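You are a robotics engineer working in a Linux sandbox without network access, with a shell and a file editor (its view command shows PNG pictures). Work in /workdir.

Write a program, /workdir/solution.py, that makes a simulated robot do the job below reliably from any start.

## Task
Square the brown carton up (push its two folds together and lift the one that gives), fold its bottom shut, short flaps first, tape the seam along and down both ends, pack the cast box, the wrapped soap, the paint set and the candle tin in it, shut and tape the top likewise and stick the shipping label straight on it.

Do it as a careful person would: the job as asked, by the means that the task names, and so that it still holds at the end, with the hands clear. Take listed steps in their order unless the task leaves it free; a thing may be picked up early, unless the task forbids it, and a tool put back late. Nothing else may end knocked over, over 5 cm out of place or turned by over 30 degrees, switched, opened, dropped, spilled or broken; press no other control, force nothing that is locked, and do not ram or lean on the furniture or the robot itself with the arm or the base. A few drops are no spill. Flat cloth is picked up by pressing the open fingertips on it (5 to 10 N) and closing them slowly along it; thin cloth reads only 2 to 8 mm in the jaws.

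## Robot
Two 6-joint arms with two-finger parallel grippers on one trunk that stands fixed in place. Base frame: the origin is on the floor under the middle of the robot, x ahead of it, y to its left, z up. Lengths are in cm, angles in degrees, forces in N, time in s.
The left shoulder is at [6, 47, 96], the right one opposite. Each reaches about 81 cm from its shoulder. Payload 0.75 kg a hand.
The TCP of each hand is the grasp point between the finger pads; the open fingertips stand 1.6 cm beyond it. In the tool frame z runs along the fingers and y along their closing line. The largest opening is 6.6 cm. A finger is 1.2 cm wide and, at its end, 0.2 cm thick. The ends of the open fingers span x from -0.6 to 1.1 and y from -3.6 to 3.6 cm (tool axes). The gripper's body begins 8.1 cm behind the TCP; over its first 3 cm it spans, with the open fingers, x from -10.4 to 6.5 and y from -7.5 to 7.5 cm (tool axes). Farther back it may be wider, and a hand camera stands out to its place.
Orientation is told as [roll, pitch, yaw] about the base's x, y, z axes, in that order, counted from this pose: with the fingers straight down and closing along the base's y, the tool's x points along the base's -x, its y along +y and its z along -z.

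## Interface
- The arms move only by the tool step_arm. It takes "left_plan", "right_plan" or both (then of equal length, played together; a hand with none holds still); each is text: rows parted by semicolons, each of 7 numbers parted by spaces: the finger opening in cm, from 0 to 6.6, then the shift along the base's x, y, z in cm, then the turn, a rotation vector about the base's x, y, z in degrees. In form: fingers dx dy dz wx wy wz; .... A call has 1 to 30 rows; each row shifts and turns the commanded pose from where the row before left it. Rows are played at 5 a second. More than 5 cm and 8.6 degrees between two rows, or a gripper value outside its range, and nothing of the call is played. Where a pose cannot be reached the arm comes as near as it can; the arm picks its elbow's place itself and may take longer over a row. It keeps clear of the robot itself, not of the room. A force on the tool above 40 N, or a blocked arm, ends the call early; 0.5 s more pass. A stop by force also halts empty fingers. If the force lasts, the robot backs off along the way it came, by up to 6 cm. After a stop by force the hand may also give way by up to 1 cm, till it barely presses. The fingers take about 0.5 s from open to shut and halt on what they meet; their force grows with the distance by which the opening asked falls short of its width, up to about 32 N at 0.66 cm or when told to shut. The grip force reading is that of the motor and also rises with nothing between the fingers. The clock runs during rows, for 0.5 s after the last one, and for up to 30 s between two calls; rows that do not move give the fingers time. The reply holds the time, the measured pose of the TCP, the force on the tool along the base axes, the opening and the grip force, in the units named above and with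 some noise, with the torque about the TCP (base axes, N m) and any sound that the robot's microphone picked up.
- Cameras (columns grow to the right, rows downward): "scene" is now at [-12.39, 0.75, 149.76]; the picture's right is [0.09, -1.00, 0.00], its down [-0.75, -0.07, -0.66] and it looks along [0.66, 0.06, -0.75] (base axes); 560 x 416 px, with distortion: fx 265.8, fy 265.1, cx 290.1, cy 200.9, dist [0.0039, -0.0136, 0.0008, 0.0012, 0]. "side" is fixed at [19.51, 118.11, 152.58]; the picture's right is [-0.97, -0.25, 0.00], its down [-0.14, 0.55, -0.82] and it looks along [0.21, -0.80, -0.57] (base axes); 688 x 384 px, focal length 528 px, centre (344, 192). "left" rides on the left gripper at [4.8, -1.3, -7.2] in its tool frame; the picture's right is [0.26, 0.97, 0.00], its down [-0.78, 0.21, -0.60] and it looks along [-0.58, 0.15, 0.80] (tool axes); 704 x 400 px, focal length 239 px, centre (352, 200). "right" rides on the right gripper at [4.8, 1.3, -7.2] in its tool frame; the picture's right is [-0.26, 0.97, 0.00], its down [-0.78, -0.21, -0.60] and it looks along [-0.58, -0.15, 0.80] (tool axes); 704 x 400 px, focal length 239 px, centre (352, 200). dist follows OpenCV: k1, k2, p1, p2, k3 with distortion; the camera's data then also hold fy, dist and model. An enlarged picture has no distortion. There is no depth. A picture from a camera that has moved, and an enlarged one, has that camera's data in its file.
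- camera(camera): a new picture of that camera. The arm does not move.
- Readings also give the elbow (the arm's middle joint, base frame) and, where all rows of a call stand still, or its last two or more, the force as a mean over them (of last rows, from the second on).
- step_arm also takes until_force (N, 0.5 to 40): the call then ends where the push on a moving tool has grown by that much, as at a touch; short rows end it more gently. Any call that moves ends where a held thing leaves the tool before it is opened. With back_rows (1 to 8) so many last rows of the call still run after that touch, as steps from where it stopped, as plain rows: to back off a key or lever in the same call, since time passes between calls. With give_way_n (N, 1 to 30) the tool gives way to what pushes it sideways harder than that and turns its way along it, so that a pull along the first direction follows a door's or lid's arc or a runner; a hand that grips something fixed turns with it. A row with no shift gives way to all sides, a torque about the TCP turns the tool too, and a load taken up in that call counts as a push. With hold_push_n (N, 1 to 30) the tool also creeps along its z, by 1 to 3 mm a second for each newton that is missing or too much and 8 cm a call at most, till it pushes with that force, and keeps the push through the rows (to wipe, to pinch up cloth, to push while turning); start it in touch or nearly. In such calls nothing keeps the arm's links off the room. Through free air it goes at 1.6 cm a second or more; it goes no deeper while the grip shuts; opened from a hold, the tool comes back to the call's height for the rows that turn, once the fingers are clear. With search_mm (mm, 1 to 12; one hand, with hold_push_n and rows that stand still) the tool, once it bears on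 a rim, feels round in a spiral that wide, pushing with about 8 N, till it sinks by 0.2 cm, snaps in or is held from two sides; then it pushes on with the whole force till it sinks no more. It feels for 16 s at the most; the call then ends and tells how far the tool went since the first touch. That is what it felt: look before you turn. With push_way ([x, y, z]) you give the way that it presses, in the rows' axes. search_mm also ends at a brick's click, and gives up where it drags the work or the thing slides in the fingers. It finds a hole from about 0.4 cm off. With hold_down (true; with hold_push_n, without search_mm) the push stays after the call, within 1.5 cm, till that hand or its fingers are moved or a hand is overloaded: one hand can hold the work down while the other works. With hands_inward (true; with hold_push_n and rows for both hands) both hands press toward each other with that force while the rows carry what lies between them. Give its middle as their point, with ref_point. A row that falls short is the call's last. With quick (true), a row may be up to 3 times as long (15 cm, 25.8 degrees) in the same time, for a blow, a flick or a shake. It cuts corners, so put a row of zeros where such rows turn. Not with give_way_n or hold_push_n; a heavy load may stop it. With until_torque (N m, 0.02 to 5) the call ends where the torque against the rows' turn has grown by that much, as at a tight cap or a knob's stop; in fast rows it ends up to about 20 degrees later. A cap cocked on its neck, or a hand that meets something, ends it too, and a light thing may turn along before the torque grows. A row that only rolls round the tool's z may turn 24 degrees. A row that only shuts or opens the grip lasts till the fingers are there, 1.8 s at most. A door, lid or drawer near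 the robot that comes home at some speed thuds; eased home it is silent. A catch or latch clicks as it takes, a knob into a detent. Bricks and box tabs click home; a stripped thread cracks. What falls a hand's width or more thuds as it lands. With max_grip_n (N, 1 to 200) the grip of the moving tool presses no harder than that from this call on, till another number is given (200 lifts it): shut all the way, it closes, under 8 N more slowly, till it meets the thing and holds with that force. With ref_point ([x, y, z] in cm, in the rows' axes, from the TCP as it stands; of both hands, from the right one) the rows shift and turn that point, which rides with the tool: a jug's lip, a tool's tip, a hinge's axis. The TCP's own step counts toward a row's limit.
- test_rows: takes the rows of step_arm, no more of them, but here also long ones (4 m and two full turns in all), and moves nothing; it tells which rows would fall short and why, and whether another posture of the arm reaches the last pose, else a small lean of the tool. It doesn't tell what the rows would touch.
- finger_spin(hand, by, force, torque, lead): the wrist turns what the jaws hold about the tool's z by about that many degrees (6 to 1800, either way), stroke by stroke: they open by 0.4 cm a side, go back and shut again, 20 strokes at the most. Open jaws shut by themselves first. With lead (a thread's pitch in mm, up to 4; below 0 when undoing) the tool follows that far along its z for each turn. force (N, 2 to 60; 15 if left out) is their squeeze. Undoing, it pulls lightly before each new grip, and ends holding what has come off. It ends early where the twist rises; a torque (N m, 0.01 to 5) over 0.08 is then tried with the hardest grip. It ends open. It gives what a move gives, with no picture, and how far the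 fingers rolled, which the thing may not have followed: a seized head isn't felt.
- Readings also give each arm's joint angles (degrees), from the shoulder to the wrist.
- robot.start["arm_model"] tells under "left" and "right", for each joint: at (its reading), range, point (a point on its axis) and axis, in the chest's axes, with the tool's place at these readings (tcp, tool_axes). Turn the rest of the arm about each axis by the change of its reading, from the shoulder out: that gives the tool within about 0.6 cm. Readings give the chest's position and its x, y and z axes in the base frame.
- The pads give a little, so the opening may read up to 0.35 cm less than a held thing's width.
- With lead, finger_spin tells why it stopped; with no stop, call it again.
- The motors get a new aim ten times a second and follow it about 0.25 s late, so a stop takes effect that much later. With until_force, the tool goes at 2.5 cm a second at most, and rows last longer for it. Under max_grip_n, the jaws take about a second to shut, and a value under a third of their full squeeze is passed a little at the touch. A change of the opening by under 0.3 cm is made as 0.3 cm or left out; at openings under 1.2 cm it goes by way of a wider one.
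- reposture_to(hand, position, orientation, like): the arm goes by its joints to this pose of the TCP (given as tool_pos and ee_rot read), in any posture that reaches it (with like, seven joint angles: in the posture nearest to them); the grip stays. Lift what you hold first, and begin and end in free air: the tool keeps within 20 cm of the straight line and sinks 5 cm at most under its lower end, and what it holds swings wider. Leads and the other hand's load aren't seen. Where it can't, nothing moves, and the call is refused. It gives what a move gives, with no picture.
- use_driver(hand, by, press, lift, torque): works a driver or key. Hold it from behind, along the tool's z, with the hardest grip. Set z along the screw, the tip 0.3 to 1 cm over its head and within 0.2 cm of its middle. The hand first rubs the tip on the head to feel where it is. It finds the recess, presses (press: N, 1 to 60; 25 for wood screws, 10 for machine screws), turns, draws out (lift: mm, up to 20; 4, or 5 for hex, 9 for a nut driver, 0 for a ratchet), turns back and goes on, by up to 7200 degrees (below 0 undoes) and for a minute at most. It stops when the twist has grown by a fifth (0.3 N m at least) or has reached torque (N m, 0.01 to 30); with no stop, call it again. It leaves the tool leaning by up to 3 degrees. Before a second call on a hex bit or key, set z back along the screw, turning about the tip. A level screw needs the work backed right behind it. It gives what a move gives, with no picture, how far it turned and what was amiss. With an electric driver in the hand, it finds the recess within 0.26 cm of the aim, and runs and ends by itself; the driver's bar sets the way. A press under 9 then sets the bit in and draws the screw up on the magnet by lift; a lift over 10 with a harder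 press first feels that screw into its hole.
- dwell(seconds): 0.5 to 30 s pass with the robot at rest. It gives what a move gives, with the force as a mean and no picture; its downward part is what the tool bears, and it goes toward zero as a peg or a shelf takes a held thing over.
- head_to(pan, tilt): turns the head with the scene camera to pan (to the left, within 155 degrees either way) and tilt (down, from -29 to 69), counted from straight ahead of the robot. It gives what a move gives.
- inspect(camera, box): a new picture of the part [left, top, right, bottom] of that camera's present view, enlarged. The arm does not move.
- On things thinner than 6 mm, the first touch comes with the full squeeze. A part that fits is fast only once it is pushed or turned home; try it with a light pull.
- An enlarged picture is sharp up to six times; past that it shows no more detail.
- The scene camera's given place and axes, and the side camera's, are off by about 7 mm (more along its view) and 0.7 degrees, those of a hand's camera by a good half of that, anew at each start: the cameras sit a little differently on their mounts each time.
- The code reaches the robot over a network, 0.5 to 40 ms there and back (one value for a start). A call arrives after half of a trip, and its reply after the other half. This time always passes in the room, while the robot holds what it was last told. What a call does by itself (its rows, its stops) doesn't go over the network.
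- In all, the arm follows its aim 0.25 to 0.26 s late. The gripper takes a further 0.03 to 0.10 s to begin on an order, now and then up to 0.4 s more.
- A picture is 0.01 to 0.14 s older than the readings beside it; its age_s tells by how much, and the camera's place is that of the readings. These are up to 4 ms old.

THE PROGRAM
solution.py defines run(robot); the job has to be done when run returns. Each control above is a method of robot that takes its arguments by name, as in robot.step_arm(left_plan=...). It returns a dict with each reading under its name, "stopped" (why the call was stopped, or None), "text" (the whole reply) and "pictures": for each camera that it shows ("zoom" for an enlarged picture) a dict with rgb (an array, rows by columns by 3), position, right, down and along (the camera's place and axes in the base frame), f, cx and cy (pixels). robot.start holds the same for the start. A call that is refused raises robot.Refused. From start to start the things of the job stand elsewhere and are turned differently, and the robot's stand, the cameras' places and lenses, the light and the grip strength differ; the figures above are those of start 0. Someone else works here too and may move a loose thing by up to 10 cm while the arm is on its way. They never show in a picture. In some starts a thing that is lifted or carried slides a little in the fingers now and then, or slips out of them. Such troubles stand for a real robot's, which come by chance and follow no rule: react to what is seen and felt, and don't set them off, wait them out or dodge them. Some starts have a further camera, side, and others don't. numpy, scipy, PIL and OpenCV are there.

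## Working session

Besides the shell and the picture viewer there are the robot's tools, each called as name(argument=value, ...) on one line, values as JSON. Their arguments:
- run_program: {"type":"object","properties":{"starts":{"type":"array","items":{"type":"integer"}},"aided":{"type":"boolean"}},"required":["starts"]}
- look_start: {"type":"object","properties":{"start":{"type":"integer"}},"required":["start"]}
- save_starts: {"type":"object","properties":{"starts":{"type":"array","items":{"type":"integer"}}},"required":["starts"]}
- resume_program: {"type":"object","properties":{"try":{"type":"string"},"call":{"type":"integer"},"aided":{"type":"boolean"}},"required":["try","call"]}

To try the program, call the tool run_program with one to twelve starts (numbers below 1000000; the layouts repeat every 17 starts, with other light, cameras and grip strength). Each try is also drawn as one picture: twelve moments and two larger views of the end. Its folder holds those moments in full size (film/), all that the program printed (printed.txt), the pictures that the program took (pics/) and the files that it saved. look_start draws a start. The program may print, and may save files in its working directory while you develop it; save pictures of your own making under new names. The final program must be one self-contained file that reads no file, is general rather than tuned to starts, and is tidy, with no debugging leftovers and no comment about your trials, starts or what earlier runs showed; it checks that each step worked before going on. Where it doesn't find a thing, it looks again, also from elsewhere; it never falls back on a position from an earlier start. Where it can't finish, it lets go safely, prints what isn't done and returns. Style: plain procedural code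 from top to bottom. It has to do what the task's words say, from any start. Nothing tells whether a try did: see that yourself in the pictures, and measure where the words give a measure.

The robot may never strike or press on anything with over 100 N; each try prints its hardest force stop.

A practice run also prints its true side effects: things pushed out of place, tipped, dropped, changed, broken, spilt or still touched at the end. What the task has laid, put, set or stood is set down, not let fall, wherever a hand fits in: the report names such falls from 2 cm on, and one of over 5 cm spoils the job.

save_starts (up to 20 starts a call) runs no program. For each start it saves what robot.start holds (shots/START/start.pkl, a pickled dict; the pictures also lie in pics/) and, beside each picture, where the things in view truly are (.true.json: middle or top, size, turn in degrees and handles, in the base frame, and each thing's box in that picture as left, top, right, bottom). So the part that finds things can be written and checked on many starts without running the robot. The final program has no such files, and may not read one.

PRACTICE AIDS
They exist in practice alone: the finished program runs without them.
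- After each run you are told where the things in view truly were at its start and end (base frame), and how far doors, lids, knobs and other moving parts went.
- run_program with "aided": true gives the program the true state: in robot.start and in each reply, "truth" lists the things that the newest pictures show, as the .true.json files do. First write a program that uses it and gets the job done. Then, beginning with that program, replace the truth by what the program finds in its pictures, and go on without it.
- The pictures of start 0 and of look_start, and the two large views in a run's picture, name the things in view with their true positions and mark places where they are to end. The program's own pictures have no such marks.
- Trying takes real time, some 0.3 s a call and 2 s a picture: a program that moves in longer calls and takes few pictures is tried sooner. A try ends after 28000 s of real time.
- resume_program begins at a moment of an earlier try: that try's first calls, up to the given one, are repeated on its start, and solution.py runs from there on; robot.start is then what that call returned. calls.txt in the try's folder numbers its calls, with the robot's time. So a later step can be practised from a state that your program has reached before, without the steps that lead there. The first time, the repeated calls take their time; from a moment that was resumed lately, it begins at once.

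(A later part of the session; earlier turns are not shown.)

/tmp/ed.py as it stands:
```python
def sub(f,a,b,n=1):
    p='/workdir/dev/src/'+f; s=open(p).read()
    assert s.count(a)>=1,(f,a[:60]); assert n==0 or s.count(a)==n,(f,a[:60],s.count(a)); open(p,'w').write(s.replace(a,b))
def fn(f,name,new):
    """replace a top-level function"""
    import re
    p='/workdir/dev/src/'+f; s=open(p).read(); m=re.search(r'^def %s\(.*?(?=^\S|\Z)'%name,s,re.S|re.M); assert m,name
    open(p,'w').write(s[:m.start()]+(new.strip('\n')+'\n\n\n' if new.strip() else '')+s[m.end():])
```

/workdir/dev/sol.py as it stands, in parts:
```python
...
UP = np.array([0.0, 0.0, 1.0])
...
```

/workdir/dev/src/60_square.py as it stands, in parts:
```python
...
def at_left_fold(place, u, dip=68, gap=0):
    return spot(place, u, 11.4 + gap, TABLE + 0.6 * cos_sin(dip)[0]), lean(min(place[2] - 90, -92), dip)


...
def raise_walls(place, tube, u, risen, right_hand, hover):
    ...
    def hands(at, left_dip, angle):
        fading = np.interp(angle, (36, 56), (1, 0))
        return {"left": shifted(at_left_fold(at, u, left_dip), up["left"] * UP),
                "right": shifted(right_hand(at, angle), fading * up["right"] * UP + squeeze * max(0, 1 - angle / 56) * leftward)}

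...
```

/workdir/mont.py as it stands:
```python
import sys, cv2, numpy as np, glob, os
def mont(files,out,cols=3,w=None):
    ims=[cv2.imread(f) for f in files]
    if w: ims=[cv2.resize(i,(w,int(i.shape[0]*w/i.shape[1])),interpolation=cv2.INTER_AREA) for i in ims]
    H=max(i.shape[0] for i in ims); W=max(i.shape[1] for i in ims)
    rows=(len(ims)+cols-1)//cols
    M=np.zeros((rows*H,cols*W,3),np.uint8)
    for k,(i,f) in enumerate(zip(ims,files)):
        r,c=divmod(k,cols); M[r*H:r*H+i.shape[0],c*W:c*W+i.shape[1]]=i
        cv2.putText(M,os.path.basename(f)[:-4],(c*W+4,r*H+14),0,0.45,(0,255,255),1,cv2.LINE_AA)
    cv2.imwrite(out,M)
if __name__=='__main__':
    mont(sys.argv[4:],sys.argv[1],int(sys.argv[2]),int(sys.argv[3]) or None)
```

```bash
cd /workdir; cat dev/src/70_flaps.py
```

```text
# ---------------------------------------------------------------- the standing carton
# Its place has u toward the robot and v to the right. Flap angles count inward from upright.
BOTTOM_UP, UPRIGHT = 90.85, 83.4  # heights of the short flaps' hinges
STANDING = sheet(22.6, 15.6, (TABLE + 0.5, TABLE + 9.5))


def carton_shape(angles):
    shape = [("brown", cuboid(22.4, 15.5, TABLE, angles["hinge"] + 0.45))]
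    for name, axis, side in (("short", 0, 1), ("short", 0, -1), ("left", 1, -1), ("right", 1, 1)):
        c, s = cos_sin(angles[name])
        if c > 0.3:
            corners = np.array([(side * ((11.15, 7.7)[axis] - r * s), w * (7.4, 11.0)[axis], angles["hinge"] + 0.35 * axis + r * c)
                                for r in (-2, FLAP) for w in (-1, 1)])
            shape.append(("brown", corners[:, (axis, 1 - axis, 2)]))
    return shape


def carton_block(place):
    corners = np.vstack([corners for _, corners in carton_shape(S.flaps)])
    low, high = corners.min(axis=0), corners.max(axis=0)
    return across(place, (low[1] + high[1]) / 2), 11.3, (high[1] - low[1]) / 2, high[2]


def note_carton(place=None, **flaps):
    S.flaps.update(flaps)
    S.carton = S.carton if place is None else np.array(place, float)
    S.blocks["carton"], S.standing = carton_block(S.carton), True


def find_carton(cm, degrees):
    place, fit = locate(view(spot(S.carton, 0, 0, TABLE + 9), 17 + cm), carton_shape(S.flaps), S.carton, cm, degrees)
    log('  carton', place, true_carton(place), '%.2f' % fit, flaps())  #dev
    return place, fit


def follow_carton():
    """Look how far the carton has slid under the hands."""
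    place, fit = find_carton(2, 6)
    if fit > 0.7:
        note_carton(place)


def see_carton(*other_flaps):
    """Look for the carton with the hands out of the way, first where and as it should be."""
    park()
    found = []
    for cm, degrees in ((3, 8), (14, 45), (20, 90)):
        picture = view(spot(S.carton, 0, 0, TABLE + 10), 18 + cm)
        for angles in (S.flaps, *[S.flaps | other for other in other_flaps]):
            found.append((*locate(picture, carton_shape(angles), S.carton, cm, degrees), angles))
            log('  carton', found[-1][0], true_carton(found[-1][0]), '%.2f' % found[-1][1], *list(angles.values())[1:], flaps())  #dev
        place, fit, angles = max(found, key=lambda one: one[1])
        if fit > 0.88:
            break
    if fit < 0.75:
        raise Trouble("the carton does not stand as it should")
    note_carton(place, **angles)
    check_things()


def moved(a, b):
    return np.hypot(*(a - b)[:2]) > 1.3 or abs(wrap(a[2] - b[2], 180)) > 5


def come_to_carton(poses_at):
    """Bring the hands to poses at the carton and look again from there, as it may have been moved meanwhile."""
    before = S.carton
    travel(**poses_at(before))
    if moved(find_carton(11, 15)[0], before):
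        see_carton()
        travel(**poses_at(S.carton))


def pinching(place, up=0):
    """The right hand on the right flap; but a carton that is open at both ends shears, and takes a hand on each short flap."""
    if S.flaps["hinge"] == UPRIGHT or S.flaps["short"] > 80:
        return {"right": (spot(place, 0, HALF_WIDTH, S.flaps["hinge"] + 4.2 + up), lean(place[2] + 180, 90))}
    hands = {}
    for h, s in SIDE.items():
        for dip in range(70, 111, 8):
            hands[h] = spot(place, s * HALF_LENGTH, 0, BOTTOM_UP + 3 + up), lean(place[2] + 90 * s, dip)
            if stretch(h, hands[h]) < 58.5:
                break
    return hands


def way_room(place, least):
    """The room for shifting the carton to a place."""
    way = np.linspace(S.carton, place, 6)
    return least_of(least, lambda: place[0] - S.table_x[0] - 7, lambda: floor_room(STANDING, way[2:]) + 0.5,
                    lambda: slack([pinching(p, 1) for p in way[2::3]] + [pinching(place, 6.5)], least))


def shift_carton(place, meanwhile=None):
    """Take the carton to a place: two hands carry it, one slides it."""
    hands = list(pinching(place))
    if "left" not in hands:
        park("left")
    S.width.update({h: OPEN for h in hands})
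    come_to_carton(lambda p: pinching(p, 6.5))
    move(**pinching(S.carton), cm=1.5)
    for h in hands:
        jaws(force=12 if h == "left" else 22, **{h: 0})  # the left pads give where the hands' dips change unlike
    st('pinched', *hands)  #dev
    way = [pinching(p, 1.2 * (len(hands) - 1)) for p in np.linspace(S.carton, place, 9)]
    press(**per_hand(way + [pinching(place)]), cm=1, degrees=4)
    st('shifted', *hands)  #dev
    note_carton(place)
    if meanwhile:
        meanwhile()
    jaws(**{h: 4 for h in hands})
    move(**pinching(place, 6.5), cm=2)
    see_carton()


def place_for(room_of, headings):
    """A place where some work has room and to which the carton can be slid."""
    options = [(0, S.carton)] + [(0.7 + 0.3 * cost, place) for cost, place in places_near(S.carton, headings)]
    return choose(options, lambda place, least: least_of(least, lambda: room_of(place, least), lambda: way_room(place, least)))[0]


def bring_carton(room_of, headings):
    for _ in range(3):
        place = place_for(room_of, headings)
        if not moved(place, S.carton):
            return
        shift_carton(place)


# ---------------------------------------------------------------- folding the flaps
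def at_short_flaps(place, angle, reach_out=3.4):
    """Open hands astride the end walls, the inner fingers on the short flaps."""
    c, s = cos_sin(angle)
    radius = np.interp(angle, (60, 130), (5.5, 4.5))
    return {h: (spot(place, side * (HALF_LENGTH - radius * s + reach_out), 1.5 * side, S.flaps["hinge"] + radius * c),
                lean(place[2] + 90 * side, 76)) for h, side in SIDE.items()}


def over_long_flap(angle):
    """Distance from the seam and height of a fingertip on a long flap."""
    c, s = cos_sin(angle)
    gap = 0.2 + 0.85 * abs(cos_sin(angle - 45)[1])
    return HALF_WIDTH - 6 * s + gap * c, S.flaps["hinge"] + 0.35 + 6 * c + gap * s


def at_long_flap(place, h, angle):
    v, z = over_long_flap(angle)
    return spot(place, 0, -SIDE[h] * v, z), lean(place[2] + 90 * SIDE[h], 45)


def bracing(place):
    return spot(place, 0, -8.4, UPRIGHT - 1), lean(place[2] + 90, 45)


def holding_seam(place, angle):
    """The left hand at the near end, one finger on the left flap; when that is shut the other is on the right one."""
    v, z = over_long_flap(angle)
    return spot(place, 7.5, 1.6 - v, z), lean(place[2] + 180, 55)


def folding_room(place, least):
    steps = [{h: at_long_flap(place, h, angle) for h in HANDS} for angle in (105, 40, -25)]
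    steps += [at_short_flaps(place, angle) for angle in (-20, 130)] + [{"left": holding_seam(place, a)} for a in (20, 105)]
    return slack(steps, least - 0.5) + 0.5


def crease_short_flaps(first):
    """Fold both short flaps in from an angle and pinch them against the end walls, so that they stay down."""
    S.width.update(left=OPEN, right=OPEN)
    come_to_carton(lambda place: raised(at_short_flaps(place, first), 6))
    swept = (move(**at_short_flaps(S.carton, first), cm=1.5)
             and press(**per_hand([at_short_flaps(S.carton, angle) for angle in range(first + 10, 131, 10)]), cm=1.1)
             and max(np.linalg.norm(behind(h)) for h in HANDS) < 1.5)
    st('130')  #dev
    if swept:
        for width, reach_out in ((4.5, 2.6), (2.6, 2.8), (1, 3.0)):
            S.width.update(left=width, right=width)
            press(**raised(at_short_flaps(S.carton, 130, reach_out), -0.5), cm=0.2, max_grip_n=20)
        ask("dwell", seconds=3)
        st('creased')  #dev
        S.width.update(left=OPEN, right=OPEN)
        press(**raised(at_short_flaps(S.carton, 130, 1.8), -0.3), cm=0.3, max_grip_n=200)
    move(**raised(at_short_flaps(S.carton, 130, 1.8), 14), cm=1.8)
    note_carton(short=95 if swept else 40)
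    return swept


def fold_long_flaps():
    """Fold both long flaps and leave the left hand on the seam; tells whether they have come down."""
    def arc(h, first=-25):
        return [at_long_flap(S.carton, h, angle) for angle in (*range(first, 106, 10), 108)]

    def outside(place):
        return {h: shifted(at_long_flap(place, h, min(-25, S.flaps[h] - 20)), rz(place[2]) @ (0, -2.5 * SIDE[h], 1)) for h in HANDS}

    S.width.update(left=OPEN, right=OPEN)
    come_to_carton(outside)
    if S.flaps["hinge"] == UPRIGHT:  # the spread flap is too soft to stand against the other one
        move(left=bracing(S.carton), right=arc("right")[0], cm=1.2)
        press(right=arc("right"), cm=1.1)
        st('right', pos=True)  #dev
        press(left=arc("left", -45), cm=1.1)
    else:
        move(**{h: arc(h)[0] for h in HANDS}, cm=1.2)
        press(**{h: arc(h) for h in HANDS}, cm=1.1)
    st('long', pos=True)  #dev
    if max(abs(where(h)[0][2] - S.flaps["hinge"] - 0.9) for h in HANDS) > 0.9:
        press(*[[at_long_flap(S.carton, h, angle) for angle in range(90, -1, -15)] for h in HANDS], cm=1.5)
        lift(6, *HANDS)
        note_carton(short=70, left=10, right=10)
        return False
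    press(left=[at_long_flap(S.carton, "left", angle) for angle in range(90, -1, -10)], cm=1.3)
    S.width["left"] = 3.2
    move(left=[shifted(S.goal["left"], rz(S.carton[2]) @ (2, -3, 5)), shifted(holding_seam(S.carton, 10), 5 * UP),
               holding_seam(S.carton, 10)])
    press(left=[holding_seam(S.carton, angle) for angle in range(20, 111, 10)], cm=1)
    move(right=shifted(where("right"), rz(S.carton[2]) @ (0, 5, 7)), cm=1.5)
    st('held', 'left', pos=True)  #dev
    if where("left")[0][2] > S.flaps["hinge"] + 1.9:
        back_off({"left": 9 * UP})
        note_carton(left=50, right=50)
        return False
    note_carton(left=90, right=90)
    S.busy = {"left"}
    follow_carton()
    return True


def fold_shut(room_of):
    for first in (-20, -40, -40, -40):
        if max(S.flaps["left"], S.flaps["right"]) < 30:
            bring_carton(room_of, range(145, 176, 5))
        if (S.flaps["short"] > 80 or crease_short_flaps(first)) and fold_long_flaps():
            return
        see_carton({"short": 0}, {"left": 0, "right": 0}, {"left": 50, "right": 50})
    raise Trouble("the flaps do not fold shut")
```

```bash
cd /workdir; cd dev; python3 - <<'E'
from ed import *
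sub('60_square.py','''at_left_fold(at, u, left_dip), up["left"] * UP),''','''at_left_fold(at, u, left_dip), (up["left"] + 0.3 * (1 - fading)) * UP),''')
E
cd ..; for s in 221 223 226 232 236 237 228; do echo "-- $s"; ./lgs 085_start$s 4 8 "zzz" 150 | grep "==\|!\|SNAG\|tape \[\|FAIL"; done
```

```text
-- 221
104 == 4 shutting and taping the bottom t=219 wall=588
121 ! crease_short_flaps<fold_shut row 1 (right hand): the held thing left the tool; the comman 
122 ! crease_short_flaps<fold_shut row 4 (left hand): the held thing left the tool; the command 
125 ! crease_short_flaps<fold_shut ['right hand out of reach, approached as far as the arm can: row 7 (row 7: the arm is stretched; short by 0.9 cm an
135 ! fold_long_flaps<fold_shut ['left hand out of reach, approached as far as the arm can: row 1 (row 1: the arm is stretched; short by 1.6 cm and 1.
154 ! arrive<start_strip row 1 (right hand): F passed its limit at 40 N (the readings 
155 ! stroke<start_strip ['heard: rip']
156 ! stroke<start_strip ['heard: rip']
161 ! stroke<start_strip ['heard: rip, rip, rip']
166 ! stroke<tape_seam ['heard: rip, rip']
168 ! stroke<tape_seam ['heard: rip']
175 ! stroke<end_strip ['heard: rip']
176 ! stroke<end_strip ['heard: snap']
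188 tape [0.66 0.6 0.6 0.6 0.58 0.58 0.58 0.56 0.56 0.54 0.55] [0.88 0.77 0.73 0.66 0. ]
188 == 5 turning it over t=419 wall=1142
203 tape [-0.02 -0.01 -0.01 0. 0.04 -0.02 0.03 0.03 0.09 0.03 0.01] [-0.02 -0.02 -0.02 -0.01 -0.01]
203 == 6 packing t=458 wall=1225
326 == 7 shutting and taping the top t=749 wall=1830
374 ! stroke<start_strip ['heard: rip, snap, rip']
375 ! stroke<start_strip ['heard: rip']
376 ! stroke<start_strip ['heard: rip']
379 ! stroke<start_strip ['heard: rip, rip, rip']
384 ! stroke<tape_seam ['heard: rip, rip']
386 ! stroke<tape_seam ['heard: rip']
393 ! stroke<end_strip ['heard: rip, rip']
394 ! stroke<end_strip ['heard: snap']
406 tape [0.6 0.6 0.58 0.58 0.56 0.56 0.54 0.52 0.5 0.46 0.44] [1.05 1.01 1. 0.97 0.95]
409 == 8 sticking the label on t=951 wall=2315
443 == END t=1034 wall=2496 | (38.7,-12.5,79.0) 156 88
-- 223
119 == 4 shutting and taping the bottom t=246 wall=647
137 ! crease_short_flaps<fold_shut row 1 (left hand): the held thing left the tool; the command 
165 ! stroke<start_strip ['heard: rip']
166 ! stroke<start_strip ['heard: rip']
171 ! stroke<start_strip ['heard: rip, rip']
176 ! stroke<tape_seam ['heard: rip, rip']
178 ! stroke<tape_seam ['heard: rip']
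185 ! stroke<end_strip ['heard: snap, rip, rip']
186 ! stroke<end_strip ['heard: snap']
198 tape [0.79 0.78 0.76 0.75 0.73 0.72 0.69 0.68 0.64 0.61 0. ] [-0.01 0.38 0.47 0.4 0.37]
222 ! arrive<start_strip ['heard: rip']
224 ! stroke<start_strip ['heard: rip, rip']
226 ! travel<start_strip ['heard: snap']
229 ! stroke<start_strip ['heard: rip']
230 ! stroke<start_strip ['heard: rip']
236 ! stroke<start_strip ['heard: rip, rip, rip']
239 ! stroke<tape_seam ['heard: rip, rip']
241 ! stroke<tape_seam ['heard: rip, rip']
246 ! stroke<end_strip ['heard: rip, rip']
247 ! stroke<end_strip ['heard: snap']
259 tape [0.79 0.77 0.76 0.75 0.72 0.7 0.69 0.67 0.64 0.6 0.57] [0.76 0.66 0.63 0.49 0.45]
262 == 5 turning it over t=579 wall=1530
277 tape [-0.02 0. -0.03 0.03 0.02 0.12 0.12 0.06 0.08 0.09 0.14] [-0.01 0.02 0. -0. 0.01]
277 == 6 packing t=617 wall=1624
368 == 7 shutting and taping the top t=833 wall=2061
415 ! stroke<start_strip ['heard: rip, snap, rip']
416 ! stroke<start_strip ['heard: rip']
420 ! stroke<start_strip ['heard: rip, rip, rip']
425 ! stroke<tape_seam ['heard: rip, rip']
427 ! stroke<tape_seam ['heard: rip']
434 ! stroke<end_strip ['heard: rip']
435 ! stroke<end_strip ['heard: snap']
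447 tape [0.76 0.75 0.73 0.72 0.7 0.68 0.65 0.61 0.57 0.52 0.48] [ 0.13 0.02 -0.05 -0.12 -0.12]
467 ! stroke<start_strip ['heard: rip, snap, rip']
468 ! stroke<start_strip ['heard: rip']
472 ! stroke<start_strip ['heard: rip, rip, rip']
475 ! stroke<tape_seam ['heard: rip, rip']
477 ! stroke<tape_seam ['heard: rip']
482 ! stroke<end_strip ['heard: rip']
483 ! stroke<end_strip ['heard: snap']
495 tape [0.77 0.77 0.75 0.72 0.71 0.69 0.65 0.62 0.59 0.54 0.49] [ 0.1 0.06 0. -0.07 -0.06]
515 ! stroke<start_strip ['heard: rip, snap, rip']
517 ! stroke<start_strip ['heard: rip']
522 ! stroke<start_strip ['heard: rip, rip, rip']
525 ! stroke<tape_seam ['heard: rip, rip']
527 ! stroke<tape_seam ['heard: rip']
532 ! stroke<end_strip ['heard: rip']
533 ! stroke<end_strip ['heard: snap']
545 tape [0.77 0.77 0.75 0.73 0.71 0.69 0.65 0.63 0.59 0.54 0.5 ] [ 0.1 0.07 -0. -0.06 -0.06]
548 == 8 sticking the label on t=1253 wall=3095
581 == END t=1320 wall=3250 | (32.6,-10.9,79.0) 165 90
-- 226
 98 == 4 shutting and taping the bottom t=199 wall=510
115 ! crease_short_flaps<fold_shut row 1 (right hand): the held thing left the tool; the comman 
116 ! crease_short_flaps<fold_shut row 5 (left hand): the held thing left the tool; the command 
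145 ! stroke<start_strip ['heard: rip']
146 ! stroke<start_strip ['heard: rip']
151 ! stroke<start_strip ['heard: rip, rip']
156 ! stroke<tape_seam ['heard: rip, rip']
158 ! stroke<tape_seam ['heard: rip, rip']
165 ! stroke<end_strip ['heard: rip']
166 ! stroke<end_strip ['heard: snap']
178 tape [0.73 0.71 0.69 0.68 0.65 0.64 0.62 0.59 0.57 0.54 0.5 ] [0.68 0.51 0.43 0.38 0.34]
181 == 5 turning it over t=400 wall=1038
196 tape [-0.01 0. -0.06 0.02 0.05 0.12 0.11 0.11 0.12 0.1 0.1 ] [-0.04 0.02 -0. -0. 0. ]
196 == 6 packing t=438 wall=1122
285 == 7 shutting and taping the top t=641 wall=1534
303 ! crease_short_flaps<fold_shut row 1 (right hand): the held thing left the tool; the comman 
332 ! stroke<start_strip ['heard: rip, snap, rip']
333 ! stroke<start_strip ['heard: rip']
338 ! stroke<start_strip ['heard: rip, rip, rip']
343 ! stroke<tape_seam ['heard: rip']
345 ! stroke<tape_seam ['heard: rip, rip']
352 ! stroke<end_strip ['heard: rip, rip']
353 ! stroke<end_strip ['heard: snap']
365 tape [0.7 0.68 0.66 0.65 0.62 0.6 0.58 0.54 0.5 0.46 0.42] [ 0.14 0.03 -0.06 -0.14 -0.12]
385 ! stroke<start_strip ['heard: rip']
390 ! stroke<start_strip ['heard: snap, rip, rip, rip']
392 ! travel<start_strip ['heard: snap']
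395 ! stroke<start_strip ['heard: rip, snap, rip']
396 ! stroke<start_strip ['heard: rip']
400 ! stroke<start_strip ['heard: rip, rip, rip']
403 ! stroke<tape_seam ['heard: rip, rip']
405 ! stroke<tape_seam ['heard: rip']
410 ! stroke<end_strip ['heard: rip']
411 ! stroke<end_strip ['heard: snap']
423 tape [0.7 0.68 0.66 0.65 0.62 0.61 0.58 0.54 0.5 0.45 0.42] [ 0.14 0.04 -0.06 -0.13 -0.12]
444 ! stroke<start_strip ['heard: rip, snap, rip']
445 ! stroke<start_strip ['heard: rip']
449 ! stroke<start_strip ['heard: rip, rip, rip']
452 ! stroke<tape_seam ['heard: rip, rip']
454 ! stroke<tape_seam ['heard: rip']
459 ! stroke<end_strip ['heard: rip, rip']
460 ! stroke<end_strip ['heard: snap']
472 tape [0.7 0.69 0.67 0.66 0.63 0.62 0.59 0.56 0.52 0.48 0.44] [ 0.14 0.1 0.03 -0.04 -0.02]
475 == 8 sticking the label on t=1080 wall=2580
510 == END t=1147 wall=2722 | (32.8,-10.7,79.0) 168 90
-- 232
 88 == 4 shutting and taping the bottom t=179 wall=443
134 ! stroke<start_strip ['heard: rip']
135 ! stroke<start_strip ['heard: rip']
140 ! stroke<start_strip ['heard: rip']
145 ! stroke<tape_seam ['heard: snap']
147 ! stroke<tape_seam ['heard: rip, rip']
154 ! stroke<end_strip ['heard: rip']
155 ! stroke<end_strip ['heard: snap']
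167 tape [ 0.7 0.67 -0.01 -0.01 -0.02 -0.01 -0. 0.29 0.54 0.52 0.49] [0.34 0.26 0.19 0.15 0.12]
188 ! stroke<start_strip ['heard: rip']
189 ! stroke<start_strip ['heard: rip']
198 ! stroke<tape_seam ['heard: snap, rip']
201 ! stroke<end_strip ['heard: snap']
205 ! stroke<end_strip ['heard: rip']
206 ! stroke<end_strip ['heard: snap']
218 tape [ 0.7 0.68 -0.01 -0.01 -0.02 0.05 0.36 0.36 0.55 0.52 0.49] [0.32 0.27 0.22 0.17 0.14]
240 ! stroke<start_strip ['heard: rip']
241 ! stroke<start_strip ['heard: rip']
246 ! stroke<start_strip ['heard: rip, rip']
249 ! stroke<tape_seam ['heard: rip']
251 ! stroke<tape_seam ['heard: snap']
256 ! stroke<end_strip ['heard: rip, rip']
257 ! stroke<end_strip ['heard: snap']
269 tape [0.71 0.69 0.67 0.66 0.59 0.09 0.3 0.44 0.56 0.53 0.5 ] [0.4 0.31 0.23 0.18 0.14]
272 == 5 turning it over t=609 wall=1491
287 tape [-0.01 -0.01 -0.05 0.03 0.1 0.13 0.12 0.11 0.12 0.11 0.12] [ 0.01 -0. -0.01 0. -0.01]
287 == 6 packing t=647 wall=1578
377 == 7 shutting and taping the top t=851 wall=1977
392 ! crease_short_flaps<fold_shut ["left hand out of reach, approached as far as the arm can: row 15 (row 15: the arm would meet the robot's body; sh
400 ! crease_short_flaps<fold_shut ["left hand out of reach, approached as far as the arm can: row 16 (row 16: the arm would meet the robot's body; sh
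408 ! crease_short_flaps<fold_shut ["left hand out of reach, approached as far as the arm can: row 16 (row 16: the arm would meet the robot's body; sh
429 ! crease_short_flaps<fold_shut row 1 (right hand): the held thing left the tool; the comman 
430 ! crease_short_flaps<fold_shut row 5 (right hand): the held thing left the tool; the comman 
461 ! stroke<start_strip ['heard: rip, snap, rip']
462 ! stroke<start_strip ['heard: rip']
467 ! stroke<start_strip ['heard: rip, rip, rip']
472 ! stroke<tape_seam ['heard: rip, rip']
474 ! stroke<tape_seam ['heard: rip']
481 ! stroke<end_strip ['heard: rip']
482 ! stroke<end_strip ['heard: snap']
494 tape [0.72 0.7 0.68 0.66 0.63 0.62 0.6 0.56 0.53 0.48 0.45] [ 0.04 0.01 -0.03 -0.09 -0.06]
515 ! stroke<start_strip ['heard: rip, rip, snap, rip']
516 ! stroke<start_strip ['heard: rip']
521 ! stroke<start_strip ['heard: rip, rip']
524 ! stroke<tape_seam ['heard: rip']
526 ! stroke<tape_seam ['heard: snap, rip']
531 ! stroke<end_strip ['heard: snap, rip']
532 ! stroke<end_strip ['heard: snap']
544 tape [0.72 0.69 0.67 0.66 0.63 0.62 0.59 0.57 0.53 0.48 0.45] [ 0.05 0.01 -0.03 -0.09 -0.06]
565 ! stroke<start_strip ['heard: rip, snap, rip']
566 ! stroke<start_strip ['heard: rip']
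571 ! stroke<start_strip ['heard: rip, rip, rip']
574 ! stroke<tape_seam ['heard: rip, rip']
576 ! stroke<tape_seam ['heard: rip']
581 ! stroke<end_strip ['heard: rip']
582 ! stroke<end_strip ['heard: snap']
594 tape [0.72 0.69 0.67 0.66 0.63 0.62 0.6 0.56 0.53 0.48 0.45] [ 0.04 0.02 -0.03 -0.08 -0.07]
597 == 8 sticking the label on t=1376 wall=3165
633 == END t=1443 wall=3336 | (32.4,-10.1,79.0) 166 90
-- 236
153 == 4 shutting and taping the bottom t=339 wall=823
170 ! crease_short_flaps<fold_shut row 1 (right hand): the held thing left the tool; the comman 
171 ! crease_short_flaps<fold_shut row 4 (right hand): the held thing left the tool; the comman 
174 ! crease_short_flaps<fold_shut ['left hand out of reach, approached as far as the arm can: row 8 (row 8: the arm is stretched; short by 0.7 cm and
200 ! stroke<start_strip ['heard: rip']
201 ! stroke<start_strip ['heard: rip']
206 ! stroke<start_strip ['heard: rip, rip, rip']
211 ! stroke<tape_seam ['heard: rip, rip']
213 ! stroke<tape_seam ['heard: rip']
220 ! stroke<end_strip ['heard: rip, rip']
221 ! stroke<end_strip ['heard: snap']
233 tape [0.64 0.62 0.6 0.59 0.56 0.54 0.53 0.51 0.5 0.46 0.43] [0.8 0.7 0.59 0.52 0.47]
236 == 5 turning it over t=541 wall=1272
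251 tape [-0.02 -0.01 -0.01 0.01 0.04 0.05 0.11 0.02 0.04 0.02 0.04] [-0.01 -0.01 -0.01 -0.01 -0. ]
251 == 6 packing t=580 wall=1359
381 == 7 shutting and taping the top t=884 wall=1964
398 ! crease_short_flaps<fold_shut row 1 (right hand): the held thing left the tool; the comman 
399 ! crease_short_flaps<fold_shut row 5 (right hand): the held thing left the tool; the comman 
428 ! stroke<start_strip ['heard: rip, snap, rip']
429 ! stroke<start_strip ['heard: rip']
430 ! stroke<start_strip ['heard: rip']
433 ! stroke<start_strip ['heard: rip, rip, rip']
438 ! stroke<tape_seam ['heard: rip, rip']
440 ! stroke<tape_seam ['heard: rip']
447 ! stroke<end_strip ['heard: rip, rip']
448 ! stroke<end_strip ['heard: snap']
460 tape [0.65 0.62 0.61 0.6 0.56 0.56 0.54 0.52 0.48 0.42 0.4 ] [ 0.25 0.17 0.1 -0.03 -0.07]
463 == 8 sticking the label on t=1085 wall=2424
501 == END t=1154 wall=2574 | (33.6,-15.8,79.0) 176 90
-- 237
192 == 4 shutting and taping the bottom t=404 wall=949
209 ! crease_short_flaps<fold_shut row 1 (left hand): the held thing left the tool; the command 
210 ! crease_short_flaps<fold_shut row 4 (left hand): the held thing left the tool; the command 
244 ! stroke<start_strip ['heard: rip, rip, rip']
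246 ! travel<start_strip ['heard: snap']
249 ! stroke<start_strip ['heard: rip']
250 ! stroke<start_strip ['heard: rip']
255 ! stroke<start_strip ['heard: rip, rip, rip']
262 ! stroke<tape_seam ['heard: snap, rip, rip']
278 ! stroke<end_strip ['heard: rip']
279 ! stroke<end_strip ['heard: snap']
291 tape [ 0.77 0.75 0.75 0.75 0.58 -0.01 -0. 0.54 0.65 0.63 0.61] [0.52 0.44 0.35 0.31 0.27]
317 ! stroke<start_strip ['heard: rip, rip']
319 ! travel<start_strip ['heard: snap']
322 ! stroke<start_strip ['heard: rip']
323 ! stroke<start_strip ['heard: rip']
328 ! stroke<start_strip ['heard: rip, rip']
331 ! stroke<tape_seam ['heard: rip']
333 ! stroke<tape_seam ['heard: snap']
338 ! stroke<end_strip ['heard: rip']
339 ! stroke<end_strip ['heard: snap']
351 tape [ 0.76 0.76 0.75 0.74 0.56 -0.01 -0. 0.54 0.65 0.62 0.6 ] [0.64 0.55 0.46 0.39 0.33]
371 ! stroke<start_strip ['heard: rip']
372 ! stroke<start_strip ['heard: rip']
377 ! stroke<start_strip ['heard: rip, rip, rip']
382 ! stroke<tape_seam ['heard: snap']
387 ! stroke<end_strip ['heard: rip, rip']
388 ! stroke<end_strip ['heard: snap']
400 tape [ 0.78 0.75 0.75 0.74 0.61 -0.01 -0.01 0.48 0.67 0.64 0.61] [0.64 0.53 0.44 0.39 0.34]
403 == 5 turning it over t=885 wall=2028
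418 tape [-0.02 -0.01 -0.04 0.02 0.06 0.03 0.02 0.03 0.04 0.01 0.05] [ 0.01 -0. -0.01 -0. -0. ]
418 == 6 packing t=924 wall=2115
518 == 7 shutting and taping the top t=1153 wall=2542
535 ! crease_short_flaps<fold_shut row 1 (right hand): the held thing left the tool; the comman 
536 ! crease_short_flaps<fold_shut row 5 (right hand): the held thing left the tool; the comman 
566 ! stroke<start_strip ['heard: rip, snap, rip']
567 ! stroke<start_strip ['heard: rip']
572 ! stroke<start_strip ['heard: rip, rip, rip']
574 ! tape_seam<shut_and_tape ["left hand out of reach, approached as far as the arm can: row 8 (row 8: the arm can't take that pose from this posture
579 ! stroke<tape_seam ['heard: snap, rip, rip']
587 ! stroke<end_strip ['heard: rip']
588 ! stroke<end_strip ['heard: snap']
600 tape [ 0.75 0.73 0.72 0.7 0.4 -0.01 -0.01 0.57 0.58 0.53 0.49] [ 0.15 0.1 0.05 -0.04 -0.02]
626 ! stroke<start_strip ['heard: rip, rip, rip']
628 ! travel<start_strip ['heard: snap']
631 ! stroke<start_strip ['heard: rip, snap, rip']
632 ! stroke<start_strip ['heard: rip']
637 ! stroke<start_strip ['heard: rip, rip, rip']
642 ! stroke<tape_seam ['heard: snap, rip, rip']
658 ! stroke<end_strip ['heard: rip']
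659 ! stroke<end_strip ['heard: snap']
671 tape [ 0.75 0.74 0.72 0.7 0.4 -0. -0.01 0.55 0.58 0.53 0.5 ] [ 0.16 0.1 0.05 -0.04 -0.02]
692 ! stroke<start_strip ['heard: rip, snap, rip']
693 ! stroke<start_strip ['heard: rip']
697 ! stroke<start_strip ['heard: rip, rip, rip']
700 ! stroke<tape_seam ['heard: rip, rip']
702 ! stroke<tape_seam ['heard: rip']
707 ! stroke<end_strip ['heard: rip']
708 ! stroke<end_strip ['heard: snap']
720 tape [0.76 0.74 0.72 0.71 0.68 0.67 0.64 0.61 0.57 0.54 0.49] [ 0.14 0.11 0.05 -0.03 -0.01]
723 == 8 sticking the label on t=1616 wall=3714
760 == END t=1688 wall=3891 | (33.0,-10.4,79.0) 169 90
-- 228
 78 == 4 shutting and taping the bottom t=157 wall=395
125 ! stroke<start_strip ['heard: rip']
126 ! stroke<start_strip ['heard: rip']
131 ! stroke<start_strip ['heard: rip, rip, rip']
136 ! stroke<tape_seam ['heard: rip, rip']
138 ! stroke<tape_seam ['heard: rip']
145 ! stroke<end_strip ['heard: rip']
146 ! stroke<end_strip ['heard: snap']
158 tape [0.76 0.75 0.74 0.72 0.69 0.68 0.66 0.64 0.62 0.58 0.54] [0.6 0.53 0.47 0.41 0.39]
161 == 5 turning it over t=357 wall=912
176 tape [-0.02 0.01 -0.05 0.03 0.08 0.12 0.11 0.02 0.04 0.02 0.14] [ 0. 0. -0. 0. 0.]
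176 == 6 packing t=395 wall=999
233 ! pick_up<pack_one row 5 (left hand): F passed its limit at 51 N (the readings 
242 ! pick_up<pack_one row 5 (left hand): F passed its limit at 49 N (the readings 
245 FAILED Trouble('I cannot take hold of the wrapped soap') | (54.1,3.3,79.0) -80 90 
```

```bash
cd /workdir; ls runs/085_start226/my | grep png | grep "tape_seen\|far_wall" | tr '\n' ' '; python3 mont.py v/a.png 3 520 runs/085_start226/my/178*.png runs/085_start226/my/365*.png runs/085_start226/my/36[6-8]*.png runs/085_start232/my/494*.png runs/085_start221/my/406*.png runs/085_start232/my/49[5-7]*.png
```

```text
178_z_tape_seen-shut_and_tape.png 180_r_far_wall_shot-shut_and_tape.png 196_z_tape_seen-turn_over.png 365_z_tape_seen-shut_and_tape.png 367_r_far_wall_shot-shut_and_tape.png 423_z_tape_seen-shut_and_tape.png 425_r_far_wall_shot-shut_and_tape.png 472_z_tape_seen-shut_and_tape.png 474_r_far_wall_shot-shut_and_tape.png 
```

View /workdir/v/a.png

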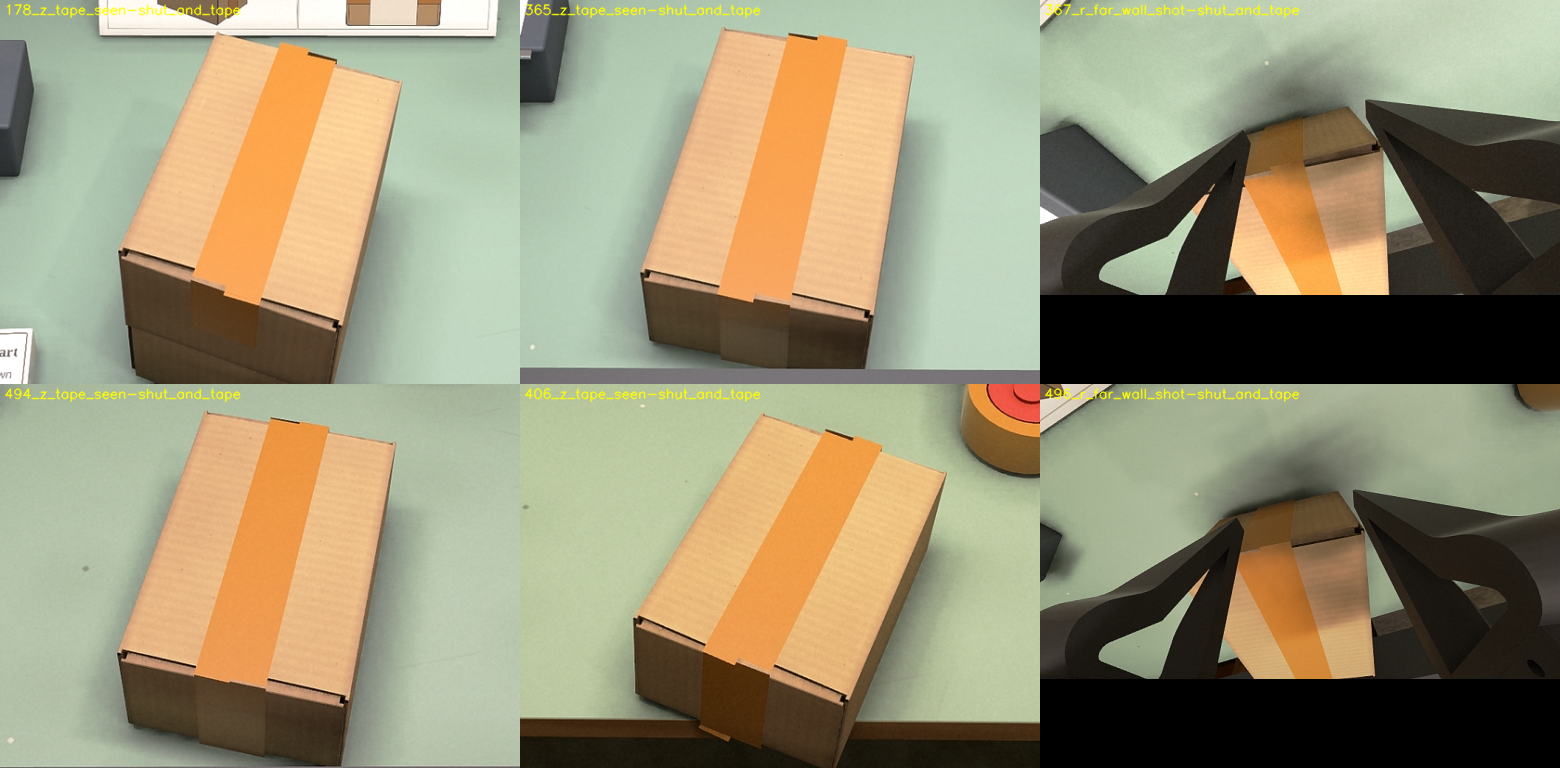

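```bash
cd /workdir; ./lgs 085_start232 4 4 "heard\|  carton" 150 | sed -n 8,34p; echo; ./lgs 085_start237 4 4 "heard\|  carton" 150 | sed -n 8,48p
```

```text
101 carton [ 34.36 -4.2 157.44] [0.17 0.06 0.44] 0.84 | (31.2,-11.3,86.4) -23 90
103 130 l e(0.2,0.1,-0.1) F(6,-8,2) r e(-0.4,0.0,0.2) F(-8,-7,2) lbf=129 rbf=129 | (30.8,-11.0,86.4) -22 90
107 creased l e(-0.3,0.1,-0.0) F(4,-8,1) w1.0 r e(-0.0,-0.2,0.1) F(-6,-6,-0) w1.1 lbf=168 rbf=167 | (30.8,-11.1,86.5) -23 90
113 carton [ 34.1 -4.02 156.69] [ 0.41 0.04 -0.31] 0.97 | (30.7,-11.1,86.4) -23 90
115 long l(35.2,-2.9,91.7) e(0.2,-0.3,1.4) F(2,-1,14) r(34.2,-5.2,91.5) e(0.5,0.5,1.3) F(3,1,12) | (30.8,-10.9,86.4) -23 90
119 held l(27.4,-1.1,91.6) e(-0.1,0.1,1.5) F(-2,-2,13) w3.2 | (30.8,-11.0,86.4) -23 90
120 carton [ 34.16 -3.94 157.35] [0.37 0.02 0.35] 0.79 | (30.8,-11.0,86.4) -23 90
123 again tape gun [ 44.13 -37.58 15.27] err [ 0.03 0.32 -0.73] 0.91
126 gun r e(-0.1,0.0,-0.2) F(0,-1,5) w2.4 | (30.8,-11.0,86.4) -23 90
129 saw0.80 true (-32.3,22.5,-6.8) -est (0.1,0.3,-0.0) dR (-5,-3,2) slip (-5,-3,2) (0.3,-0.0,0.2)
132 saw0.62 true (-14.0,1.0,2.4) -est (1.0,0.2,0.3) dR (-6,-3,1) slip (-6,-2,3) (0.4,0.0,0.2)
133 pre true (-13.4,-0.2,-4.9) -est (1.1,0.1,0.4) dR (-6,-3,1) T-0.17 C (0.0,0.0,0.0) 
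134 (-9.5,-2.4,3) true (-12.4,0.2,-3.2) -est (-0.6,0.2,0.2) dR (-7,-2,6) T0.70 C (0.0,0.0,0.0) r
135 (-9.5,0.5,6) true (-12.1,0.0,0.2) -est (-0.7,0.3,0.3) dR (-6,-3,6) T0.48 C (0.0,0.0,0.0) r
136 (-11,3.2,8) true (-11.8,-0.3,3.4) -est (-0.4,0.3,0.3) dR (-7,-2,5) T-0.09 C (0.0,0.0,0.0) 
137 saw0.56 true (-12.1,-0.5,3.4) -est (0.9,0.2,0.4) dR (-7,-2,5) slip (-6,-2,6) (0.5,-0.0,0.1)
140 (-4,-0.4,8) true (-3.1,0.3,1.1) -est (1.3,0.9,0.3) dR (-8,-4,4) T-0.13 C (-0.4,-0.0,-0.4) r
143 carton [ 34.28 -4. 157.35] [ 0.49 -0.04 0.35] 0.94 | (30.8,-11.0,86.4) -23 90
144 saw0.55 true (-3.0,0.4,1.1) -est (1.0,0.3,0.4) dR (-8,-4,4) slip (-6,-4,5) (0.7,0.1,0.1)
145 (3.5,-0.4,10) true (4.2,-0.2,1.1) -est (1.1,0.4,0.4) dR (-7,-5,4) T-0.09 C (-0.5,0.0,-0.4) s
146 saw0.59 true (4.2,-0.2,1.1) -est (0.1,-0.0,-0.4) dR (-7,-5,4) slip (-7,-5,2) (-0.1,0.1,0.1)
147 (10.6,-0.4,10) true (10.2,-0.6,1.1) -est (0.2,0.1,-0.4) dR (-5,-5,4) T-0.06 C (-0.5,0.0,-0.4) rr
149 pinned l e(-0.3,-0.4,1.5) F(2,-2,15) | (30.8,-11.0,86.4) -23 90
151 (13.9,1.5,75) true (14.1,-0.2,1.7) -est (0.4,0.3,-0.9) dR (-5,-6,0) T-0.46 C (-0.5,0.0,-0.4) 
152 saw0.74 true (14.1,-0.2,1.7) -est (0.5,0.3,0.4) dR (-5,-6,0) slip (-5,-6,-0) (0.5,-0.1,0.3)
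153 near true (13.4,-0.4,-1.2) -est (0.4,0.4,0.4) dR (-5,-6,1) T-0.47 C (-0.5,0.0,-0.4) 
154 (10.6,-3.6,71) true (12.4,0.5,-5.2) -est (1.4,1.5,-1.1) dR (-2,-10,-4) T-0.77 C (-0.5,0.0,-0.4) r

205 carton [ 35.54 -5.6 159.56] [-0.8 0.16 0.56] 0.76 | (33.6,-12.9,86.4) -21 90
207 130 l e(-0.1,0.1,-0.4) F(6,-10,2) r e(-0.5,-0.1,0.4) F(-9,-5,3) lbf=134 rbf=128 | (33.1,-12.7,86.4) -20 90
209 ! crease_short_flaps<fold_shut row 1 (left hand): the held thing left the tool; the command 
210 ! crease_short_flaps<fold_shut row 4 (left hand): the held thing left the tool; the command 
211 creased l e(-0.0,0.0,0.0) F(-1,2,-1) w1.0 r e(0.0,-0.1,-0.0) F(-3,-2,0) w1.0 lbf=169 rbf=169 | (33.5,-13.2,86.4) -21 90
217 carton [ 35.38 -5.7 158.75] [-0.76 0.26 -0.25] 0.96 | (33.4,-13.1,86.4) -21 90
219 long l(36.3,-4.4,91.7) e(0.2,-0.4,1.5) F(3,-3,13) r(35.2,-6.7,91.6) e(0.2,0.4,1.3) F(2,1,13) | (33.6,-13.0,86.4) -20 90
223 held l(28.3,-2.8,91.6) e(-0.3,0.1,1.6) F(-2,-1,10) w3.1 | (33.7,-12.8,86.4) -20 90
224 carton [ 35.54 -5.56 160.29] [-0.78 0.05 0.29] 0.82 | (33.7,-12.8,86.4) -20 90
227 again tape gun [ 48.17 -35. 20.1 ] err [-0.93 0.4 0.1 ] 0.95
230 gun r e(-0.2,-0.2,-0.2) F(3,-0,7) w2.3 | (33.7,-12.8,86.4) -20 90
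233 saw0.74 true (-32.0,19.2,-7.3) -est (-0.6,-2.1,0.9) dR (-0,-3,1) slip (1,1,-3) (0.3,0.0,-0.2)
236 saw0.79 true (-17.1,3.2,2.9) -est (-0.4,-0.0,0.2) dR (-7,-4,1) slip (-7,-4,1) (0.5,0.0,0.2)
237 pre true (-14.9,-0.2,-5.0) -est (-0.3,-0.3,0.2) dR (-6,-3,0) T-0.13 C (0.0,0.0,0.0) 
238 (-9.5,-2.4,3) true (-13.5,0.1,-3.1) -est (-2.2,-0.1,0.0) dR (-6,-3,6) T0.61 C (0.0,0.0,0.0) 
239 (-9.5,0.5,6) true (-12.9,-0.5,0.4) -est (-2.2,-0.2,0.1) dR (-8,-3,6) T0.32 C (0.0,0.0,0.0) 
240 (-11,3.2,8) true (-12.9,-0.4,3.5) -est (-1.4,0.0,0.1) dR (-7,-4,4) T-0.05 C (0.0,0.0,0.0) 
241 saw0.70 true (-12.1,-0.3,3.5) -est (-0.5,-0.0,0.2) dR (-7,-4,4) slip (-7,-4,4) (0.7,0.1,0.2)
244 (-4,-0.4,8) true (-3.1,0.2,1.1) -est (0.2,0.4,0.3) dR (-6,-5,2) T-0.15 C (0.8,-0.1,-0.3) rrr
247 saw0.69 true (-15.2,0.5,2.8) -est (-0.7,0.1,0.2) dR (-7,-4,2) slip (-6,-4,2) (0.7,0.0,0.2)
248 pre true (-14.7,-0.6,-5.0) -est (-0.5,-0.5,0.3) dR (-3,-3,1) T-0.13 C (0.0,0.0,0.0) rrrs
249 (-8.8,-2.4,5.1) true (-13.5,-0.1,-2.9) -est (-2.5,-0.3,0.2) dR (-5,-3,7) T0.83 C (0.0,0.0,0.0) r
250 (-8.8,0.5,8.1) true (-12.5,-0.1,0.7) -est (-2.3,0.4,0.2) dR (-8,-4,6) T0.51 C (0.0,0.0,0.0) r
251 (-11,3.2,8) true (-11.9,-0.8,3.4) -est (-0.7,-0.1,0.1) dR (-5,-4,2) T-0.02 C (0.0,0.0,0.0) 
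252 saw0.72 true (-11.4,-0.6,3.3) -est (-0.1,0.1,0.2) dR (-6,-4,2) slip (-9,-3,3) (0.9,-0.0,0.1)
255 (-4,-0.4,8) true (-3.0,0.1,1.1) -est (0.3,0.4,0.3) dR (-6,-5,1) T-0.12 C (0.8,-0.1,-0.3) rrr
258 carton [ 35.6 -5.42 160.11] [-0.72 0.19 0.11] 0.94 | (33.7,-12.8,86.4) -20 90
259 saw0.72 true (-2.9,0.1,1.1) -est (-0.2,-0.2,0.2) dR (-6,-5,1) slip (-5,-5,2) (0.9,0.1,0.3)
260 (3.5,-0.4,10) true (4.0,0.2,1.1) -est (-0.1,0.5,0.2) dR (-6,-7,1) T-0.16 C (0.7,-0.2,-0.1) 
261 saw0.77 true (4.0,0.2,1.1) -est (-0.8,-0.1,-0.1) dR (-6,-7,1) slip (-5,-7,0) (0.5,0.1,0.2)
262 (10.6,-0.4,10) true (10.4,0.3,1.1) -est (-0.8,0.8,-0.0) dR (-6,-9,1) T-0.07 C (0.7,-0.2,-0.1) srr
264 pinned l e(-0.3,-0.4,1.5) F(3,-2,14) | (33.6,-13.0,86.4) -20 90
266 (13.9,1.5,75) true (14.8,-0.3,1.0) -est (-0.2,0.5,-1.6) dR (-3,-8,-5) T-0.50 C (0.6,-0.4,-0.1) 
267 saw0.67 true (14.8,-0.3,1.0) -est (-0.6,0.0,-0.6) dR (-3,-8,-5) slip (-2,-8,-2) (0.5,0.1,0.4)
268 near true (13.4,-0.5,-1.8) -est (-0.7,0.0,-0.5) dR (-3,-8,-4) T-0.39 C (0.6,-0.4,-0.1) 
269 (10.6,-3.6,71) true (12.8,2.5,-6.3) -est (1.2,3.2,-2.5) dR (11,-21,-8) T-0.55 C (0.6,-0.4,-0.1) 
270 (13.9,1.5,75) true (15.4,2.8,-1.4) -est (0.9,3.4,-2.4) dR (11,-21,-8) T-0.48 C (0.6,-0.4,-0.1) 
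271 saw0.63 true (15.4,2.8,-1.4) -est (-0.7,-0.1,0.5) dR (11,-21,-8) slip (11,-22,-8) (1.1,0.0,0.4)
272 near true (13.8,-1.3,-1.2) -est (-0.5,-0.0,0.5) dR (11,-22,-8) T-0.39 C (0.6,-0.4,-0.1) 
273 (10.6,-3.6,71) true (12.5,-2.2,-3.2) -est (-0.6,-0.1,0.5) dR (11,-22,-7) T-0.75 C (1.4,-0.8,1.9) 
274 (13.9,1.5,75) true (15.0,-1.3,1.9) -est (-0.5,-0.2,0.4) dR (11,-21,-8) T-0.39 C (1.4,-0.8,1.9) 
```

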